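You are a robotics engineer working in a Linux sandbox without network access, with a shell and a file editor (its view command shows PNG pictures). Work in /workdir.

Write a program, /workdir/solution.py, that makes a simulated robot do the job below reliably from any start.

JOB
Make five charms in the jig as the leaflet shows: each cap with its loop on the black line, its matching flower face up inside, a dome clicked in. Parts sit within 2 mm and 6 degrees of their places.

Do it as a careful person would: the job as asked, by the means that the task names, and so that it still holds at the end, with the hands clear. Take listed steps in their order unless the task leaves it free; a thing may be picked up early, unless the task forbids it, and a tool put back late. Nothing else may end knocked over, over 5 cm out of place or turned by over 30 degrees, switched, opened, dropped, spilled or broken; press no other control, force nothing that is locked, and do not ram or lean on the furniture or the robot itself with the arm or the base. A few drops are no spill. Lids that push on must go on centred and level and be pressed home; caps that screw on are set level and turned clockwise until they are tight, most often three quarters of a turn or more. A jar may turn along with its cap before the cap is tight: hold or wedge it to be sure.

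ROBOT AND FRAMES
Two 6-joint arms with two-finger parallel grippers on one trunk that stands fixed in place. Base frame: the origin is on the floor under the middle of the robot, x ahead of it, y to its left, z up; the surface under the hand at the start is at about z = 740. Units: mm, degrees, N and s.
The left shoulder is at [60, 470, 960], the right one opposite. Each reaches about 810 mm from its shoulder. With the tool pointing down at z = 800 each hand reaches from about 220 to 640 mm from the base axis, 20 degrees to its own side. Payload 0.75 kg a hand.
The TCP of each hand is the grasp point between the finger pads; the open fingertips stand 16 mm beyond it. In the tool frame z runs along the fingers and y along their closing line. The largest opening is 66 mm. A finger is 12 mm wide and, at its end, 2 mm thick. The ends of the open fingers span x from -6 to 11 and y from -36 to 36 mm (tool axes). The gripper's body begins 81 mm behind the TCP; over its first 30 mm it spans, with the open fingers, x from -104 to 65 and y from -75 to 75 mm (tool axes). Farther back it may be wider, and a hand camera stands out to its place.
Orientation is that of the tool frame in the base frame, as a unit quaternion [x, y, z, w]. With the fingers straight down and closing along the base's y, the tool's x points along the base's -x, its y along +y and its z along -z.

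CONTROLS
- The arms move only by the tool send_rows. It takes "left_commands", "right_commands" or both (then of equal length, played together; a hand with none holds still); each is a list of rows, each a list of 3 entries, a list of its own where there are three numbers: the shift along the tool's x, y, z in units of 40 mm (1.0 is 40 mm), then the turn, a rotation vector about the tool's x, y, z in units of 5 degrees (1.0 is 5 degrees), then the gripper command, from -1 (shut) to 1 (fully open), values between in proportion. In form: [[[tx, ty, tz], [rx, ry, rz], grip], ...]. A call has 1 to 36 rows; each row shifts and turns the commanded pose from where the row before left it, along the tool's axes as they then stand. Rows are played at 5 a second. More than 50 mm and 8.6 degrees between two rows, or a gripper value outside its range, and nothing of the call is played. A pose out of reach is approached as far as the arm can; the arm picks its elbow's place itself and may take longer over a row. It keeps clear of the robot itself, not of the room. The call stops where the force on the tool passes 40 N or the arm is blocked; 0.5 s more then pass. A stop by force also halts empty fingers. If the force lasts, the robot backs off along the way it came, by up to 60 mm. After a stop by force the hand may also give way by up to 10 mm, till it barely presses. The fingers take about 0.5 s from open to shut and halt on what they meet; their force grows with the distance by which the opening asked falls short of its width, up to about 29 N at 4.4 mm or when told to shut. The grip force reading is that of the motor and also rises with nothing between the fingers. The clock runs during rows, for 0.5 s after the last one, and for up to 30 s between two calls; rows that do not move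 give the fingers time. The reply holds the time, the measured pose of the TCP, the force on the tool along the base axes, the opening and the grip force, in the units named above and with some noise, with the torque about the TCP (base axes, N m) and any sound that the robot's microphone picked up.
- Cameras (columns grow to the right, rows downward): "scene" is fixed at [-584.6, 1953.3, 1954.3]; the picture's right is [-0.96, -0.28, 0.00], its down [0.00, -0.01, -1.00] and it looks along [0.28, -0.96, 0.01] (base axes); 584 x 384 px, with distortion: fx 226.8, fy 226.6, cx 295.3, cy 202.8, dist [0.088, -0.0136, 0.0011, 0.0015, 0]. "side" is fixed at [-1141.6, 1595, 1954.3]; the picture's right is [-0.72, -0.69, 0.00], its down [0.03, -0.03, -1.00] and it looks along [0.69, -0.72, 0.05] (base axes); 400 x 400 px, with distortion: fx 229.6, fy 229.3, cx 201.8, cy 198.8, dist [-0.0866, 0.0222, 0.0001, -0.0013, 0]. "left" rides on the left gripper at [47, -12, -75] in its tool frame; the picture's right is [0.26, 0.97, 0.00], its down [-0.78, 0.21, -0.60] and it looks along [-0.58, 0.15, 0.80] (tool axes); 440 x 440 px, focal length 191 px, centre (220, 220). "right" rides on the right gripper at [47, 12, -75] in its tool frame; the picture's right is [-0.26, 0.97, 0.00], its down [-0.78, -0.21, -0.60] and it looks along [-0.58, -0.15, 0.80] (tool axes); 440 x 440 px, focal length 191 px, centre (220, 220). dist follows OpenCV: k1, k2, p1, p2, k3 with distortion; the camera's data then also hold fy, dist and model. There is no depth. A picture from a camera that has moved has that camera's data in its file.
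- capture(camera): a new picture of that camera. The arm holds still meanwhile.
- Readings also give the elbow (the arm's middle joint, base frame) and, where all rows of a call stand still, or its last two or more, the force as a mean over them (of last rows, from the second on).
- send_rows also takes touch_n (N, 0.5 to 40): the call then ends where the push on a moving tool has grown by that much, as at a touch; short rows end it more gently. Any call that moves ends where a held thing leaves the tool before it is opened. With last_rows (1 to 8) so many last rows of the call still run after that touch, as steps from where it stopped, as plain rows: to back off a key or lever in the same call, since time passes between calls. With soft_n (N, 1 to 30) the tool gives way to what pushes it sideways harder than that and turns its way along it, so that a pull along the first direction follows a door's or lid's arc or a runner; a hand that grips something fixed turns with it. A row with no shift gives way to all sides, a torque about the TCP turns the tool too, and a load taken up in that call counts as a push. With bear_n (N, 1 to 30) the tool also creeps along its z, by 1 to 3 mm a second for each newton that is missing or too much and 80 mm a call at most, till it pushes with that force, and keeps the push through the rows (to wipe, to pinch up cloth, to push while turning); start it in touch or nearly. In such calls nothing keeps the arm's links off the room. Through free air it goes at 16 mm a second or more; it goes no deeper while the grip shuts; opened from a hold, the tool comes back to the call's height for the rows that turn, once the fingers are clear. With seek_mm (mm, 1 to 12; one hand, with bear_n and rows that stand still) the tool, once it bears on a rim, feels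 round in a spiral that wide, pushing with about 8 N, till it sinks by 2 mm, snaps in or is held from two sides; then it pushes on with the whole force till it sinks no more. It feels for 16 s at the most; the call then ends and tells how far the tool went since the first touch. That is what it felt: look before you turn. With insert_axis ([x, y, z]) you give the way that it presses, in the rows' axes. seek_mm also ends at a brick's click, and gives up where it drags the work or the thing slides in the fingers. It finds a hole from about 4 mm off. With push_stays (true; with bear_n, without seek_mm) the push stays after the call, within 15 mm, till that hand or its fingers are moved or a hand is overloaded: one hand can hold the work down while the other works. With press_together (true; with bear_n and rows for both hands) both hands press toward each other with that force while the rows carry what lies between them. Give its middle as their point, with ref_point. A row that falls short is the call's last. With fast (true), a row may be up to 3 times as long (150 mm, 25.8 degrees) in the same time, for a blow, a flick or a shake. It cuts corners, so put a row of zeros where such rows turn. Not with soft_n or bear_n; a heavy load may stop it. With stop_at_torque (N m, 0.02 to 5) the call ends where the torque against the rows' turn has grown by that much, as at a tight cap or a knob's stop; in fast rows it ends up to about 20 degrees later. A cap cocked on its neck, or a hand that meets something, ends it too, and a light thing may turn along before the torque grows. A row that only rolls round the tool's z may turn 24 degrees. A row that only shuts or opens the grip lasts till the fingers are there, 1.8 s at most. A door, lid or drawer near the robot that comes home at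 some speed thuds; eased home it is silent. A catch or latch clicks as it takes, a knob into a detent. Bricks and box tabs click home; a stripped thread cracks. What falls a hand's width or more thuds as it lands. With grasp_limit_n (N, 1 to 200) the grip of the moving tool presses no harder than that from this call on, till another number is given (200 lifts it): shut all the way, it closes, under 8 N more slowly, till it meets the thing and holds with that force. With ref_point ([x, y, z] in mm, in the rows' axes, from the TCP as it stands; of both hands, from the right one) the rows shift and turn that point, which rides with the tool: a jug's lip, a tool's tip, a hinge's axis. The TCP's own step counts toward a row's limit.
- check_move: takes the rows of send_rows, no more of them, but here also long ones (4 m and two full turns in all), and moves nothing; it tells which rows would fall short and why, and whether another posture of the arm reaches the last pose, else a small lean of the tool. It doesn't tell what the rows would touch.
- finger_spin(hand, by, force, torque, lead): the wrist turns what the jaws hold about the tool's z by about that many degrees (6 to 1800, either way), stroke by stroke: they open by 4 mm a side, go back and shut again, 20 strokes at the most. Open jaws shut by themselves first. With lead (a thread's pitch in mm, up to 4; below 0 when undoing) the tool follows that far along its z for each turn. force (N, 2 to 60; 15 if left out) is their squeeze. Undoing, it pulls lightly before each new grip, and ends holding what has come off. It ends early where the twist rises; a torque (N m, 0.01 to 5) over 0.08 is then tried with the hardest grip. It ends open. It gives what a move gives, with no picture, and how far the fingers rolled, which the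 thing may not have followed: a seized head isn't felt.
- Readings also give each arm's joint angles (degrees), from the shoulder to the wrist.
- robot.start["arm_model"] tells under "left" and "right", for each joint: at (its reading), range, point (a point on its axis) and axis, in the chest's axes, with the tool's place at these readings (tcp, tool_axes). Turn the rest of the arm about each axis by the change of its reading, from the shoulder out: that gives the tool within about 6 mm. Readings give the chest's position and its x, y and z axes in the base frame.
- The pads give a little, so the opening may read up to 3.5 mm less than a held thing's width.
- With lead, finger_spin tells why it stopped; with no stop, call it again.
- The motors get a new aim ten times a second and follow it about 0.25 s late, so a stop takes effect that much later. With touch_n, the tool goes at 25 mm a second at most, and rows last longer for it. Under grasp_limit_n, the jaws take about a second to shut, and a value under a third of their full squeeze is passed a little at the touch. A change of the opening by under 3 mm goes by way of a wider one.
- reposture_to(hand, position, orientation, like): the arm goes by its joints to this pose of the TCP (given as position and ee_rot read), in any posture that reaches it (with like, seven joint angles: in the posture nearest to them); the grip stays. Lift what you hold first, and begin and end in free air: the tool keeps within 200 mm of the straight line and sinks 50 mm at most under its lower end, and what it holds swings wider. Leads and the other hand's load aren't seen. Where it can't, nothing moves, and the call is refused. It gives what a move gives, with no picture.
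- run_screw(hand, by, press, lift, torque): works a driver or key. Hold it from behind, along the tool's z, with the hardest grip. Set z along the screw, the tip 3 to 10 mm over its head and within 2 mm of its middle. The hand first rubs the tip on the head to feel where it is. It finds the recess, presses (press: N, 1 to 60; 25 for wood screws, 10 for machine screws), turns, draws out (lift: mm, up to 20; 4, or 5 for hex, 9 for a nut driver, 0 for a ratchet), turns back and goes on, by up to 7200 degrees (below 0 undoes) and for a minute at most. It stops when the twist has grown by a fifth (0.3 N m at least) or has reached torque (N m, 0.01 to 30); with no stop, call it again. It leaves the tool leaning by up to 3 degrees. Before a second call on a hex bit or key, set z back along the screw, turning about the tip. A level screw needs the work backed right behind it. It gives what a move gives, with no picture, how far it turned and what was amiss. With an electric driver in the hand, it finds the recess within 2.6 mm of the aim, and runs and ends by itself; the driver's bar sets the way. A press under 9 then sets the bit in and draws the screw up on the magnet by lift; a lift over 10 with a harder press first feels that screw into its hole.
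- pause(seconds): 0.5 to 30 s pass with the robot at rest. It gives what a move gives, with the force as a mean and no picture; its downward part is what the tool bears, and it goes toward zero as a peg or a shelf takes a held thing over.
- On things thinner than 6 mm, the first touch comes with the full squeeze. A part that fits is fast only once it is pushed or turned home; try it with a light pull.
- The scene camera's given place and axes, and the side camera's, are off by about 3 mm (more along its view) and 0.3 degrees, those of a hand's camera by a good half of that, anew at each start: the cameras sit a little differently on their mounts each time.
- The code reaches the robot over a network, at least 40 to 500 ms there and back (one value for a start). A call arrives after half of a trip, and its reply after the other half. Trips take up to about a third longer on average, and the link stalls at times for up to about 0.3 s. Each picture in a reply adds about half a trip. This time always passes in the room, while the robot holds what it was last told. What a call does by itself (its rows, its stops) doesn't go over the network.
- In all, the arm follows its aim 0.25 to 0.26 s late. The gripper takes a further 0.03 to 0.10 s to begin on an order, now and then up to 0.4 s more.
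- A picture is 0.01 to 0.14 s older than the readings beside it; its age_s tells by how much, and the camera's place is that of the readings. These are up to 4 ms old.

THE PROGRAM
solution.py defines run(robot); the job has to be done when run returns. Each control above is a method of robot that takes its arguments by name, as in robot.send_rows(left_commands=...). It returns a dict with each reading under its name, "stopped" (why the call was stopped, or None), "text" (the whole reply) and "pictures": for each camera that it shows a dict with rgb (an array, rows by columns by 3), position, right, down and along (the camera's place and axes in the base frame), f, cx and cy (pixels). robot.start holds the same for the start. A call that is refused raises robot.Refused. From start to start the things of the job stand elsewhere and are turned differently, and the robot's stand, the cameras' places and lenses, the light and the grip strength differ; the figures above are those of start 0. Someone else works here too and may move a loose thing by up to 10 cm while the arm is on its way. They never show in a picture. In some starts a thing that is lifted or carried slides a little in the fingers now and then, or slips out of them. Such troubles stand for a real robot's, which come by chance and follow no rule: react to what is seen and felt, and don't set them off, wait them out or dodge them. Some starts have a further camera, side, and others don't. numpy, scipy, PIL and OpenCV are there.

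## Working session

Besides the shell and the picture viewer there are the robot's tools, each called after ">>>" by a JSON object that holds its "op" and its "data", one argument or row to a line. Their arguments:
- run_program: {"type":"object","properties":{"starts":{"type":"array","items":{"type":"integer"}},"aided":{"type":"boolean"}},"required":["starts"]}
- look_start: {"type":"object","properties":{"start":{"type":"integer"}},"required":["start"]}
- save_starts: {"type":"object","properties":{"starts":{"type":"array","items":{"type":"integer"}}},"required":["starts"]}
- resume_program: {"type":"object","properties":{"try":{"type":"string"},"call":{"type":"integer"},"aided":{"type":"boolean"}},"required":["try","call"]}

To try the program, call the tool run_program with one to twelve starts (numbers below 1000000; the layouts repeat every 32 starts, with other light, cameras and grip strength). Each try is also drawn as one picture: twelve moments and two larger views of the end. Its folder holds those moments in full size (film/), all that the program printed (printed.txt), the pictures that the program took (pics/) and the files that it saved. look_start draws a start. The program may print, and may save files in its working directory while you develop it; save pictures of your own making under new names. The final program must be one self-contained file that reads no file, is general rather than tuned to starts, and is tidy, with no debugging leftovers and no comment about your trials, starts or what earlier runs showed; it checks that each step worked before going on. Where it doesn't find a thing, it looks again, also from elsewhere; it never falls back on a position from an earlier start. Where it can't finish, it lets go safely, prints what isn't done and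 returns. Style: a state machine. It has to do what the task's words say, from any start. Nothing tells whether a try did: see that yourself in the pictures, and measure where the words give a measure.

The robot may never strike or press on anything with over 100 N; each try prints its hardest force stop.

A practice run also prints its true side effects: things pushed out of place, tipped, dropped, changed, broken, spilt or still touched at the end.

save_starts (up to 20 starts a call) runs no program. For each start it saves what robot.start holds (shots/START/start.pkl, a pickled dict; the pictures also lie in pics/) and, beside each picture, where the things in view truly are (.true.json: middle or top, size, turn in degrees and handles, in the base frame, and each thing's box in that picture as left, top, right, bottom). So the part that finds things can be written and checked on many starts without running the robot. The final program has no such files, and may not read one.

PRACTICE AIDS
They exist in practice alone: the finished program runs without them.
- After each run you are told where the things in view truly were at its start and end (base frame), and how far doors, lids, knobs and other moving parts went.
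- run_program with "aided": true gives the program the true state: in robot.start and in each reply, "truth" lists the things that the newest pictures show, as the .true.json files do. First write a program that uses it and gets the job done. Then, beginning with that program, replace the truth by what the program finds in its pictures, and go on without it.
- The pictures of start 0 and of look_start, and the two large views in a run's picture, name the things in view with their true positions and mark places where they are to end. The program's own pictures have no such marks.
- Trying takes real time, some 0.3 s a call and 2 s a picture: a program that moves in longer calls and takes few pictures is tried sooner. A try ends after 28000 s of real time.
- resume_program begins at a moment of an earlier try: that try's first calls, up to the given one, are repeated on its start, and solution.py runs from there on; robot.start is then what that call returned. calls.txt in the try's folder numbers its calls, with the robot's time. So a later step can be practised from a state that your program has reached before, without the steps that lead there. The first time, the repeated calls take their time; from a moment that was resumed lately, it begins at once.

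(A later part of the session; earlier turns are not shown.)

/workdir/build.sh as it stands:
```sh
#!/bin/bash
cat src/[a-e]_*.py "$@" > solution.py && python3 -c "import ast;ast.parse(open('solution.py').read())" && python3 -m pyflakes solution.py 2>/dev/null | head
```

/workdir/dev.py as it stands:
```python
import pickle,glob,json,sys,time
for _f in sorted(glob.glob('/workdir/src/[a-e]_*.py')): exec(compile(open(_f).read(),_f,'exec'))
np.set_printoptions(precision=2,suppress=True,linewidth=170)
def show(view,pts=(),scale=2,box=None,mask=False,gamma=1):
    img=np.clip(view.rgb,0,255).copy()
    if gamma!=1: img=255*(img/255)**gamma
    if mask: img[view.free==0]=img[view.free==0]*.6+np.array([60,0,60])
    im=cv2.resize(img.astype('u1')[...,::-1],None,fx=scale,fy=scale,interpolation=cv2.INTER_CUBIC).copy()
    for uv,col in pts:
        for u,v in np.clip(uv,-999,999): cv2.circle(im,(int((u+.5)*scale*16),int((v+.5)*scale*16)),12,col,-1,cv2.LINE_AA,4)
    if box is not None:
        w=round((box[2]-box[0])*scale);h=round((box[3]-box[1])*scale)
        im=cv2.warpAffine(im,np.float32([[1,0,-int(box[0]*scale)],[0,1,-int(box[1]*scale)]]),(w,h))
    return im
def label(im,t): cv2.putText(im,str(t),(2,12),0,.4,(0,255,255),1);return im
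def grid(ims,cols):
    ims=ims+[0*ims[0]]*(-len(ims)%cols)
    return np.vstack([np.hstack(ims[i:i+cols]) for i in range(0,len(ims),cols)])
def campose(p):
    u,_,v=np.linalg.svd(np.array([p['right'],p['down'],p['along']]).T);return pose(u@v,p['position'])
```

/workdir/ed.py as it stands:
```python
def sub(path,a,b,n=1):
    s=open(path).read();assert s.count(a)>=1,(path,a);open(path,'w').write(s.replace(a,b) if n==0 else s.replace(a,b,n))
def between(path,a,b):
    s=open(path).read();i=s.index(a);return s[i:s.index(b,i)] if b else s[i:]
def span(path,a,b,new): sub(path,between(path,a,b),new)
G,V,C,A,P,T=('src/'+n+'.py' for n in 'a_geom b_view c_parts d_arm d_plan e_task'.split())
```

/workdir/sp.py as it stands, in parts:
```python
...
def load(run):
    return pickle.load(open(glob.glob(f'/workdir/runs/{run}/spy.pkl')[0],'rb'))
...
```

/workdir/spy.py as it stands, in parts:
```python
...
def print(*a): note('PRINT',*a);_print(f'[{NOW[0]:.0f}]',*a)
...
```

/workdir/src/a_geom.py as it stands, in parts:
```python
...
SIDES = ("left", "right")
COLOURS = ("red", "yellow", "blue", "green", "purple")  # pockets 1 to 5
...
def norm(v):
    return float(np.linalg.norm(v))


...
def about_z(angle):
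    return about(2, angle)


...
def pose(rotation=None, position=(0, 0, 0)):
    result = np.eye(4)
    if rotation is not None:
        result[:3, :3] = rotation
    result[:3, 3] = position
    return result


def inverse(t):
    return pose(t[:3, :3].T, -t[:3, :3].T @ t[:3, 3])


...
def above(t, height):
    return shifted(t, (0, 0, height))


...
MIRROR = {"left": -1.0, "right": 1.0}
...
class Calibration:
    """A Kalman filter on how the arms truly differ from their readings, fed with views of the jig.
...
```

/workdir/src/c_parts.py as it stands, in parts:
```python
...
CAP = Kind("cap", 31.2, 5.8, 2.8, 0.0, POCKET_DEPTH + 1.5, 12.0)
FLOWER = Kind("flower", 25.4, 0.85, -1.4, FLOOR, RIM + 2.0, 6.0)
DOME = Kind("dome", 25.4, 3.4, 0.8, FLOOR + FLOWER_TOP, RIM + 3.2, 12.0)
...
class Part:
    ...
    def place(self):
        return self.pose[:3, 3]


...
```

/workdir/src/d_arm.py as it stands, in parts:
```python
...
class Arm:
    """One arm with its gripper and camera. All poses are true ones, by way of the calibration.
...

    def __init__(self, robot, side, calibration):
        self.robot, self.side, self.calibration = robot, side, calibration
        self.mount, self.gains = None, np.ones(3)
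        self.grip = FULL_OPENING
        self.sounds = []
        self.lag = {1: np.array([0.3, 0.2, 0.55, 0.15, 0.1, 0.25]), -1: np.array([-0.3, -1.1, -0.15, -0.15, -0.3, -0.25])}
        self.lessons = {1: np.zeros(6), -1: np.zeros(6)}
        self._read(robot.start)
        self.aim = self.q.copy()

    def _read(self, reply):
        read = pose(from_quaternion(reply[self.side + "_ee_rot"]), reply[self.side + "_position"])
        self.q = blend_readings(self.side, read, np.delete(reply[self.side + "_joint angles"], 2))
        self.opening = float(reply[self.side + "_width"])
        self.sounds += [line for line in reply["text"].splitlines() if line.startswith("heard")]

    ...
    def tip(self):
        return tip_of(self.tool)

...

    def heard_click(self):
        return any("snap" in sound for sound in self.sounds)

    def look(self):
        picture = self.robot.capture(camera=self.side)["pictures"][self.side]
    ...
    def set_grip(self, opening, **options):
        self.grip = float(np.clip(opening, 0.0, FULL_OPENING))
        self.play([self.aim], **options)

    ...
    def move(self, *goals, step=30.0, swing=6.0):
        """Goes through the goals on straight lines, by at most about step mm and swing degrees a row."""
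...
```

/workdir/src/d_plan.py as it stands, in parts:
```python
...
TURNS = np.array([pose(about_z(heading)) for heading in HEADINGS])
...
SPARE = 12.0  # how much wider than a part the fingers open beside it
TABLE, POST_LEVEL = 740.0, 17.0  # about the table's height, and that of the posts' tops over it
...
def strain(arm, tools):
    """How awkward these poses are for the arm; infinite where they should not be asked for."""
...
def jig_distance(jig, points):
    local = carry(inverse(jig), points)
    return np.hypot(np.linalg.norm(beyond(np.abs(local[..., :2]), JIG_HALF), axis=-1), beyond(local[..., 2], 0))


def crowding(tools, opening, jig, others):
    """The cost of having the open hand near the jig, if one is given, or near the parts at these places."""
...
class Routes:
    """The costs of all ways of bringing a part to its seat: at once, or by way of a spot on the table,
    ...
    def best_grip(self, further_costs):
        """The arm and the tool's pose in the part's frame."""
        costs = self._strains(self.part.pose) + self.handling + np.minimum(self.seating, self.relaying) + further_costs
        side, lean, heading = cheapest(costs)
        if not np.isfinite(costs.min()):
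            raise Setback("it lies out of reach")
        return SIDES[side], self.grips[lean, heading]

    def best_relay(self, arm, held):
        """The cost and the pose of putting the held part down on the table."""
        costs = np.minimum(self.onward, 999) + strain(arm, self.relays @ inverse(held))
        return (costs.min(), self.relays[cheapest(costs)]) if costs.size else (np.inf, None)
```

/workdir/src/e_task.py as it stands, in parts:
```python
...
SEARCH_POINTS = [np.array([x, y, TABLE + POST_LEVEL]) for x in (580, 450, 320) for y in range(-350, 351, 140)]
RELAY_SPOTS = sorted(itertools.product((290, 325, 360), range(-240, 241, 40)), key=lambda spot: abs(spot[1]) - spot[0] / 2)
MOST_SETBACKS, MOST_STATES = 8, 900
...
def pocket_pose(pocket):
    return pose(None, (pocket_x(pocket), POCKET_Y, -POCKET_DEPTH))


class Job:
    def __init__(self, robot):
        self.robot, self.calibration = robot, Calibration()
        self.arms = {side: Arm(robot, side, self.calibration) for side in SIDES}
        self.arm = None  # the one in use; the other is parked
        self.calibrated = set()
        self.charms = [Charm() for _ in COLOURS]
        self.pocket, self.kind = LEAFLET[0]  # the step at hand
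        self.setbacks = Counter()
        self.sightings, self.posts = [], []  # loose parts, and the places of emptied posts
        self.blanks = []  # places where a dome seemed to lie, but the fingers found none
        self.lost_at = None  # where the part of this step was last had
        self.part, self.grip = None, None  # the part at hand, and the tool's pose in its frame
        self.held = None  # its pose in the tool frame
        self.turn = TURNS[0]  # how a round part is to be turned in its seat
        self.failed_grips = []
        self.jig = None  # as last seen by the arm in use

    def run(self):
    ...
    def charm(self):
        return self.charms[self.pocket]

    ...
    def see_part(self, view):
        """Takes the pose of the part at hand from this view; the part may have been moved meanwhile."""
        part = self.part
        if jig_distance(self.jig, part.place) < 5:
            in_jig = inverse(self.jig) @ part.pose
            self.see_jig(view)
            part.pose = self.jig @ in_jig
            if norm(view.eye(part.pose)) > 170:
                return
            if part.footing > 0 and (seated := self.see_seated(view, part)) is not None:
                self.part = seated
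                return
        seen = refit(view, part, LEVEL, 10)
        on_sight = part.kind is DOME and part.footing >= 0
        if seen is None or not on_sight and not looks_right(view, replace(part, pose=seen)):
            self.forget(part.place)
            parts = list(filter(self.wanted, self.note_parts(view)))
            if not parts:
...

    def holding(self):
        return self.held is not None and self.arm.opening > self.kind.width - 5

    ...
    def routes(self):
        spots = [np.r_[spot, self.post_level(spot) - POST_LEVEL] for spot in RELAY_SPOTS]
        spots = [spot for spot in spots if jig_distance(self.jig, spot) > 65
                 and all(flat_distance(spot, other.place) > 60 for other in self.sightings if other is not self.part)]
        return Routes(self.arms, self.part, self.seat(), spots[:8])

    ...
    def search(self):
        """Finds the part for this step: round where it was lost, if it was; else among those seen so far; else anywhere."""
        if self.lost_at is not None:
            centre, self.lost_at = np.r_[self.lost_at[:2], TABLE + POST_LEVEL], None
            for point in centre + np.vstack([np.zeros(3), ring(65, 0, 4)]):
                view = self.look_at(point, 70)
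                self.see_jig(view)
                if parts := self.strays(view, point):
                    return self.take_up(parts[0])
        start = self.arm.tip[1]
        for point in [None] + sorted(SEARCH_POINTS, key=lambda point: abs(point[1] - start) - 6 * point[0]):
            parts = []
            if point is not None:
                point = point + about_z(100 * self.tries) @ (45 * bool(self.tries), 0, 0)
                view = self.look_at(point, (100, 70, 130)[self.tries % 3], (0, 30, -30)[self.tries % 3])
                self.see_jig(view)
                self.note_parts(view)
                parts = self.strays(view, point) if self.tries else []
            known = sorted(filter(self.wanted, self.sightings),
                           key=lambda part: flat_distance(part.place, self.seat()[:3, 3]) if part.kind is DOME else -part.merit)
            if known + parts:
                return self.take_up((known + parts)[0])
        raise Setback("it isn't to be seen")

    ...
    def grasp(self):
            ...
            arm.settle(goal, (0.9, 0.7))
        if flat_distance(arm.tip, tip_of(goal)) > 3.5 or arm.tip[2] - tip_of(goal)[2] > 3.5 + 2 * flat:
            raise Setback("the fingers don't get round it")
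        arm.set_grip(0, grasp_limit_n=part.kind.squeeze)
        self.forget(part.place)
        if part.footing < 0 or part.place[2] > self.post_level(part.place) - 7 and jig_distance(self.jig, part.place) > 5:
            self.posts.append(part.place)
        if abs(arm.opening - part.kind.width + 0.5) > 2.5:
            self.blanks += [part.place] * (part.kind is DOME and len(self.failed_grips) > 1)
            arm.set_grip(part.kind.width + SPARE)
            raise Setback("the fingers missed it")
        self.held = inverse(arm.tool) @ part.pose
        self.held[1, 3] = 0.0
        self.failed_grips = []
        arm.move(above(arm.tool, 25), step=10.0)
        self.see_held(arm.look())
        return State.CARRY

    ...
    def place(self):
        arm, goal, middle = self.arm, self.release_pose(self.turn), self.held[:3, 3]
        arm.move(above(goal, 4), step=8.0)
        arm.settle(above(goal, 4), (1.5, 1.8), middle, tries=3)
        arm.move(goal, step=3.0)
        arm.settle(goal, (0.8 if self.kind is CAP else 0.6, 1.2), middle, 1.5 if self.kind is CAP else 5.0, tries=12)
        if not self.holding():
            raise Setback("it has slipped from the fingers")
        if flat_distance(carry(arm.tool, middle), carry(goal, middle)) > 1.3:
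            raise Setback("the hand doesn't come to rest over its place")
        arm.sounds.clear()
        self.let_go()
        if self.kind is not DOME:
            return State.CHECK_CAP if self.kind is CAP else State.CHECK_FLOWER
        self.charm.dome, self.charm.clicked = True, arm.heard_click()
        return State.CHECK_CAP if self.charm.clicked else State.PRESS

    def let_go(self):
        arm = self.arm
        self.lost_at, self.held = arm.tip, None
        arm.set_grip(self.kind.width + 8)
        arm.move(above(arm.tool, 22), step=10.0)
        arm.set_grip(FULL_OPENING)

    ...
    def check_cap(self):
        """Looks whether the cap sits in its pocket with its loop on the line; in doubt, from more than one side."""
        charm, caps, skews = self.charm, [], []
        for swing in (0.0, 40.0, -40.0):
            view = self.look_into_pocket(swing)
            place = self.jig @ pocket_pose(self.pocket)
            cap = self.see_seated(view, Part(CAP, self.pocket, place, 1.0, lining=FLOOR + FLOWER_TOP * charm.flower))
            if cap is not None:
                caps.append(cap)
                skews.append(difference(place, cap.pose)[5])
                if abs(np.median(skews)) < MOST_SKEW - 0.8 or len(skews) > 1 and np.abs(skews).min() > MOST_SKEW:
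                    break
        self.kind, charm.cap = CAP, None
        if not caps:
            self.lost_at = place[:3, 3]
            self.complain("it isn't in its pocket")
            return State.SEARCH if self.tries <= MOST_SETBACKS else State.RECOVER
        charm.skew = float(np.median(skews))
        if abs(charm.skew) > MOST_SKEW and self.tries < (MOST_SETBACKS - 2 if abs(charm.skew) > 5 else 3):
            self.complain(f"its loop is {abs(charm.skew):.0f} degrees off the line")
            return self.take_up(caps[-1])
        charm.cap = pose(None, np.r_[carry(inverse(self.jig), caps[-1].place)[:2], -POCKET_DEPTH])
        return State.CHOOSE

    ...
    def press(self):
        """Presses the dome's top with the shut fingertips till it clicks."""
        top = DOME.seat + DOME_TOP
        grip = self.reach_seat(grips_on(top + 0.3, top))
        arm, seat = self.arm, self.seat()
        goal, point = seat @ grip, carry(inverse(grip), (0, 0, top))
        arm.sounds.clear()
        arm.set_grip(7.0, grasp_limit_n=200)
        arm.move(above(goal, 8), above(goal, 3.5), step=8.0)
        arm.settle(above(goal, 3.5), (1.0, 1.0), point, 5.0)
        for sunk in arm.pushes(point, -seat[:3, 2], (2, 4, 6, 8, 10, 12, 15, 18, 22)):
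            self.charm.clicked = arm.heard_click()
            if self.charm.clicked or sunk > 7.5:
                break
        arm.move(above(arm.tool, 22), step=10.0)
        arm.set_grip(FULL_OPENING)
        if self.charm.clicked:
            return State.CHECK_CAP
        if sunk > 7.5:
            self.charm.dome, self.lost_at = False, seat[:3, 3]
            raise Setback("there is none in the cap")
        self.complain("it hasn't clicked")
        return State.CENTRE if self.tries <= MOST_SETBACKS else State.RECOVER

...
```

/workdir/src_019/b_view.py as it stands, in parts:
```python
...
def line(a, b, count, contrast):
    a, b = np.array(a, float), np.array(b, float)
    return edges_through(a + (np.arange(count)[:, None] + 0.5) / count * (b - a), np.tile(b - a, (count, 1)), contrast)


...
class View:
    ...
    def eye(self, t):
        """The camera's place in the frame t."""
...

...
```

```bash
cd /workdir && cat > e4.py <<'EOF'
from ed import *
sub(T,"            if norm(view.eye(part.pose)) > 170:\n                return\n","")
sub(T,"RELAY_SPOTS = sorted(itertools.product((290, 325, 360), range(-240, 241, 40)), key=lambda spot: abs(spot[1]) - spot[0] / 2)","RELAY_SPOTS = list(itertools.product((270, 300, 335, 370), range(-240, 241, 40)))")
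sub(T,"spots[:8])","spots)")
sub(T,"""        start = self.arm.tip[1]
        for point in [None] + sorted(SEARCH_POINTS, key=lambda point: abs(point[1] - start) - 6 * point[0]):""","""        for point in [None] + sorted(SEARCH_POINTS, key=lambda point: (-point[0], MIRROR[self.arm.side] * point[1])):""")
sub(T,"""            self.blanks += [part.place] * (part.kind is DOME and len(self.failed_grips) > 1)
""","""            if part.kind is DOME and len(self.failed_grips) > 1:
                self.blanks.append(part.place)
""")
sub(T,"""        self.kind, charm.cap = CAP, None
        if not caps:
            self.lost_at = place[:3, 3]
""","""        self.kind, self.lost_at, charm.cap = CAP, place[:3, 3], None
        if not caps:
""")
sub(T,"        arm.sounds.clear()\n        self.let_go()\n","        self.let_go()\n")
sub(T,"        arm.sounds.clear()\n        arm.set_grip(7.0","        arm.set_grip(7.0")
sub(T,"arm.heard_click()","self.heard_click()",0)
sub(T,"        self.failed_grips = []\n        arm.move(above(arm.tool, 25)","        self.failed_grips = []\n        self.sounds.clear()\n        arm.move(above(arm.tool, 25)")
sub(T,"        self.arms = {side: Arm(robot, side, self.calibration) for side in SIDES}","        self.sounds = []  # heard since the last part was taken\n        self.arms = {side: Arm(robot, side, self.calibration, self.sounds) for side in SIDES}")
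sub(T,"    def holding(self):","    def heard_click(self):\n        return any(\"snap\" in sound for sound in self.sounds)\n\n    def holding(self):")
sub(A,"    def heard_click(self):\n        return any(\"snap\" in sound for sound in self.sounds)\n\n","")
sub(A,"def __init__(self, robot, side, calibration):\n        self.robot, self.side, self.calibration = robot, side, calibration","def __init__(self, robot, side, calibration, sounds):\n        self.robot, self.side, self.calibration, self.sounds = robot, side, calibration, sounds")
sub(A,"        self.sounds = []\n","")
sub(A,'self.sounds += [line for line in reply["text"].splitlines() if line.startswith("heard")]','self.sounds.extend(line for line in reply["text"].splitlines() if line.startswith("heard"))')
EOF
python3 e4.py && ./build.sh spy.py && cat > t_r.py <<'EOF'
exec(open('dev.py').read())
L=pickle.load(open('layouts.pkl','rb'))
CAPS={'red':(-2,207,-55),'yellow':(-72,189,-110),'blue':(-3,272,-140),'green':(-72,315,-75),'purple':(-73,255,-30)}
DISCS={'blue':(40,-120),'red':(40,-60),'green':(40,0),'purple':(40,60),'yellow':(40,120)}
DOMES=[(-75,-190),(-75,-252),(-75,-314),(-5,-205),(-5,-275)]
rng=np.random.default_rng(int(sys.argv[2]) if len(sys.argv)>2 else 0)
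class FA:
    def __init__(s,side,c): s.side=side;s.c=c
    def joints(s,t): return s.c.joints(s.side,t)
t0=time.time()
for s,(jc,yaw,tilt,B) in list(L.items())[:int(sys.argv[1])]:
    cal=Calibration();cal.state[:34]=rng.normal(size=34)*np.r_[cal.SPREAD,cal.SPREAD]*(len(sys.argv)>2)
    arms={k:FA(k,cal) for k in SIDES}
    off=np.r_[rng.normal(size=3)*(5,5,4)]*(len(sys.argv)>2)
    J=pose(about_z(yaw),np.r_[jc[0],jc[1],769]+off);B=np.array(B[:2])+off[:2];out=''
    spots=[np.r_[p,TABLE+off[2]] for p in RELAY_SPOTS];spots=[p for p in spots if jig_distance(J,p)>65]
    for kind in (CAP,FLOWER,DOME):
        for c,n in enumerate(COLOURS):
            G=J@pocket_pose(c);z=757+off[2]
            if kind is CAP: P=pose(about_z(CAPS[n][2]),np.r_[B+CAPS[n][:2],z])
            elif kind is FLOWER: P=pose(None,np.r_[B+DISCS[n],z])
            else: P=pose(None,np.r_[B+DOMES[c],z])
            p=Part(kind,c,P);R=Routes(arms,p,G,spots)
            try: side,g=R.best_grip(crowding(P@R.grips,kind.width+SPARE,J,[]))
            except Setback: out+=' ------';continue
            T=P@g;d=strain(arms[side],G@(TURNS[:1] if kind is CAP else TURNS)@g).min();c2=R.best_relay(arms[side],inverse(g))[0];rel=d>14 and c2+8<d
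            out+=f" {side[0].upper() if rel else side[0]}{round(np.degrees(np.arcsin(-T[2,0]))):2d}/{strain(arms[side],T)+(c2 if rel else d):2.0f}"
        out+='|'
    print(f'{s:2d}',out)
print(time.time()-t0)
EOF
python3 t_r.py 32 1
```

```text
 0  l18/ 6 l 6/ 1 l 0/ 0 l 0/ 0 l 0/ 1| r42/14 l29/ 3 r29/ 2 r38/ 9 l34/ 8| R 0/16 R 0/16 r29/ 4 r24/ 4 r18/ 6|
 1  l12/ 0 l18/ 4 l34/ 5 L 0/16 L 0/16| r38/ 8 l29/ 1 r24/ 0 r34/ 9 r46/16| R 0/17 r34/ 3 r18/ 4 r12/ 0 r 0/ 1|
 2  L12/22 L 0/25 l12/11 l 0/ 6 l 0/ 1| r34/ 3 l34/ 4 r24/ 0 r38/ 9 l34/11| r 0/ 0 r 0/ 0 r 0/ 1 r12/ 0 r18/ 3|
 3  L24/15 L12/14 L12/14 L 6/14 l34/ 6| r12/ 3 r38/ 9 r 6/ 1 r24/ 1 r29/ 5| r 0/ 0 r 0/ 0 r 0/ 0 r 0/ 0 r12/ 1|
 4  l18/ 2 l12/ 2 l12/ 0 l 6/ 2 l12/ 4| r34/ 5 l24/ 2 r24/ 0 r38/10 l34/ 6| r34/ 6 r24/ 3 r12/ 0 r 0/ 0 r 0/ 2|
 5  L29/16 l18/17 L29/22 L 0/32 L 0/32| r34/ 5 l42/17 r24/ 3 r38/10 r46/22| r 6/ 1 r 0/ 1 r 0/ 1 r 6/ 0 r 6/ 0|
 6  l29/10 l18/ 3 l12/ 0 l 6/ 0 l 0/ 7| r29/ 2 l29/ 0 r18/ 2 r34/ 9 l34/ 8| r29/ 3 r18/ 2 r12/ 0 r 6/ 2 r 0/ 8|
 7  L18/27 l24/ 1 l12/ 1 l 6/ 0 l 0/ 1| r42/19 l34/ 7 r29/ 5 r46/24 l46/18| R 0/24 r34/ 7 r29/ 2 r18/ 1 r12/ 0|
 8  L 6/25 l-12/ 9 l12/ 7 l12/ 4 l12/ 4| r29/ 6 l29/ 3 r24/ 0 r34/10 l34/ 9| r 0/ 0 r 0/ 0 r12/ 0 r24/ 2 r34/ 8|
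 9  l18/ 1 l24/ 7 L 0/18 L 0/16 L 0/16| r29/ 4 l29/ 7 r12/ 1 r29/ 5 r34/11| r29/ 6 r24/ 2 r12/ 1 r 0/ 1 r 0/ 0|
10  l12/ 1 l12/ 2 l18/ 1 l18/ 4 l24/ 7| r34/ 5 l29/ 1 r18/ 2 r34/ 8 l34/ 4| r34/ 6 r24/ 2 r 6/ 2 r 0/ 0 r 0/ 0|
11  l18/ 1 l24/ 7 L 0/18 L 0/15 L 0/15| r29/ 4 l34/ 3 r12/ 2 r29/ 6 r38/10| r34/ 4 r24/ 2 r12/ 1 r 6/ 0 r 0/ 0|
12  L18/25 L 6/22 l29/10 l24/ 2 l12/ 2| r34/11 l38/19 r29/ 6 r46/20 l46/20| r 6/ 1 r 0/ 1 r 0/ 0 r12/ 0 r 6/ 0|
13  L18/12 L 6/13 L 6/13 L 0/18 l18/ 2| r24/ 2 l38/10 r12/ 2 r29/ 4 r38/ 7| r 0/ 0 r 0/ 0 r 0/ 2 r12/ 2 r29/ 2|
14  L18/24 L 6/22 l-12/15 l18/ 3 l18/ 2| r18/ 3 l34/ 6 r12/ 0 r29/ 3 r34/ 7| r 0/ 0 r 0/ 0 r 0/ 0 r12/ 0 r29/ 2|
15  L24/19 L12/14 L18/13 L 0/17 l34/10| r34/ 4 l46/20 r24/ 2 r38/ 7 r46/15| r 0/ 0 r 0/ 0 r 0/ 0 r12/ 0 r24/ 0|
16  L12/24 L 0/28 l18/17 l-12/ 8 l 6/ 1| r24/ 3 l34/10 r18/ 0 r29/ 7 r38/11| r 0/ 0 r 0/ 0 r 0/ 0 r 0/ 1 r18/ 0|
17  l18/ 3 l18/ 4 l24/ 6 L 0/19 L 0/20| r29/ 0 l29/ 2 r18/ 1 r34/ 7 l38/14| r24/ 3 r12/ 0 r 0/ 0 r 0/ 0 r 0/ 0|
18  l24/ 9 L 6/14 L12/14 L 0/15 L 0/15| r34/10 l38/10 r29/ 5 r46/17 L46/58| r 0/ 0 r 0/ 0 r 0/ 0 r12/ 0 r 6/ 0|
19  L12/20 L12/20 l12/ 8 l 0/ 2 l 0/ 1| r29/ 4 l29/ 3 r18/ 2 r34/ 8 l34/ 7| r 0/ 2 r 6/ 1 r12/ 0 r18/ 1 r29/ 2|
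20  L12/20 L 0/23 l24/10 l-18/ 3 l 6/ 1| r29/ 3 l34/ 7 r18/ 1 r34/ 9 l34/10| r 0/ 0 r 0/ 0 r 6/ 0 r18/ 0 r29/ 3|
21  l12/ 3 l 0/ 3 l-6/ 9 l24/10 L24/23| r29/ 4 l29/ 4 r18/ 2 r34/10 l34/12| r18/ 2 r12/ 0 r 6/ 0 r 0/ 0 r 0/ 0|
22  l 6/ 2 l 6/ 1 l12/10 L18/25 L18/24| r29/ 2 l24/ 6 r18/ 1 r34/ 8 l42/15| r18/ 3 r 6/ 1 r 0/ 0 r 0/ 0 r 0/ 0|
23  L18/15 L12/17 L12/16 l-18/ 3 l 0/ 3| r24/ 3 l38/13 r18/ 0 r29/ 8 r38/14| r 0/ 0 r 0/ 0 r 0/ 0 r 6/ 0 r12/ 2|
24  L29/29 L12/26 l29/ 9 l24/ 3 l12/ 8| r29/ 7 l46/23 r24/ 4 r38/11 r46/26| r18/ 1 r12/ 0 r 6/ 0 r 6/ 1 r 0/ 2|
25  l12/ 1 l24/ 2 l34/ 7 L 6/23 L 0/25| r29/ 5 l29/ 2 r18/ 4 r34/ 9 r46/22| r12/ 0 r 0/ 0 r 0/ 0 r 0/ 0 r 0/ 0|
26  L24/17 L12/14 L12/16 L 6/15 L 0/17| r29/ 5 l38/14 r24/ 2 r34/ 9 r46/19| r 0/ 0 r 0/ 0 r 0/ 0 r 6/ 0 r12/ 0|
27  l24/ 2 l29/ 3 L18/15 L 0/17 L 0/18| r29/ 6 l42/13 r24/ 4 r38/11 r46/25| r12/ 2 r 6/ 0 r 0/ 0 r 6/ 0 r 0/ 0|
28  L12/16 L12/17 l18/ 5 l 0/ 2 l 0/ 1| r24/ 7 l34/ 2 r24/ 0 r34/12 l34/ 9| r 6/ 0 r 6/ 1 r12/ 0 r18/ 0 r24/ 3|
29  l12/ 0 l18/ 3 l29/ 6 L 0/16 L 0/16| r38/ 8 l29/ 0 r24/ 0 r38/ 7 r46/15| R 0/17 r34/ 3 r18/ 4 r12/ 0 r 0/ 1|
30  L 6/14 L 0/17 L 0/19 l-18/ 4 l 0/ 3| r29/ 4 l34/ 9 r24/ 0 r34/ 8 l34/ 8| r 6/ 0 r12/ 1 r18/ 4 r29/ 4 R 0/14|
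31  L24/16 L12/13 L12/13 L 0/17 l18/ 5| r29/ 6 l38/16 r24/ 2 r34/12 r46/22| r 0/ 0 r 0/ 0 r 0/ 0 r12/ 0 r24/ 2|
14.925748586654663
```

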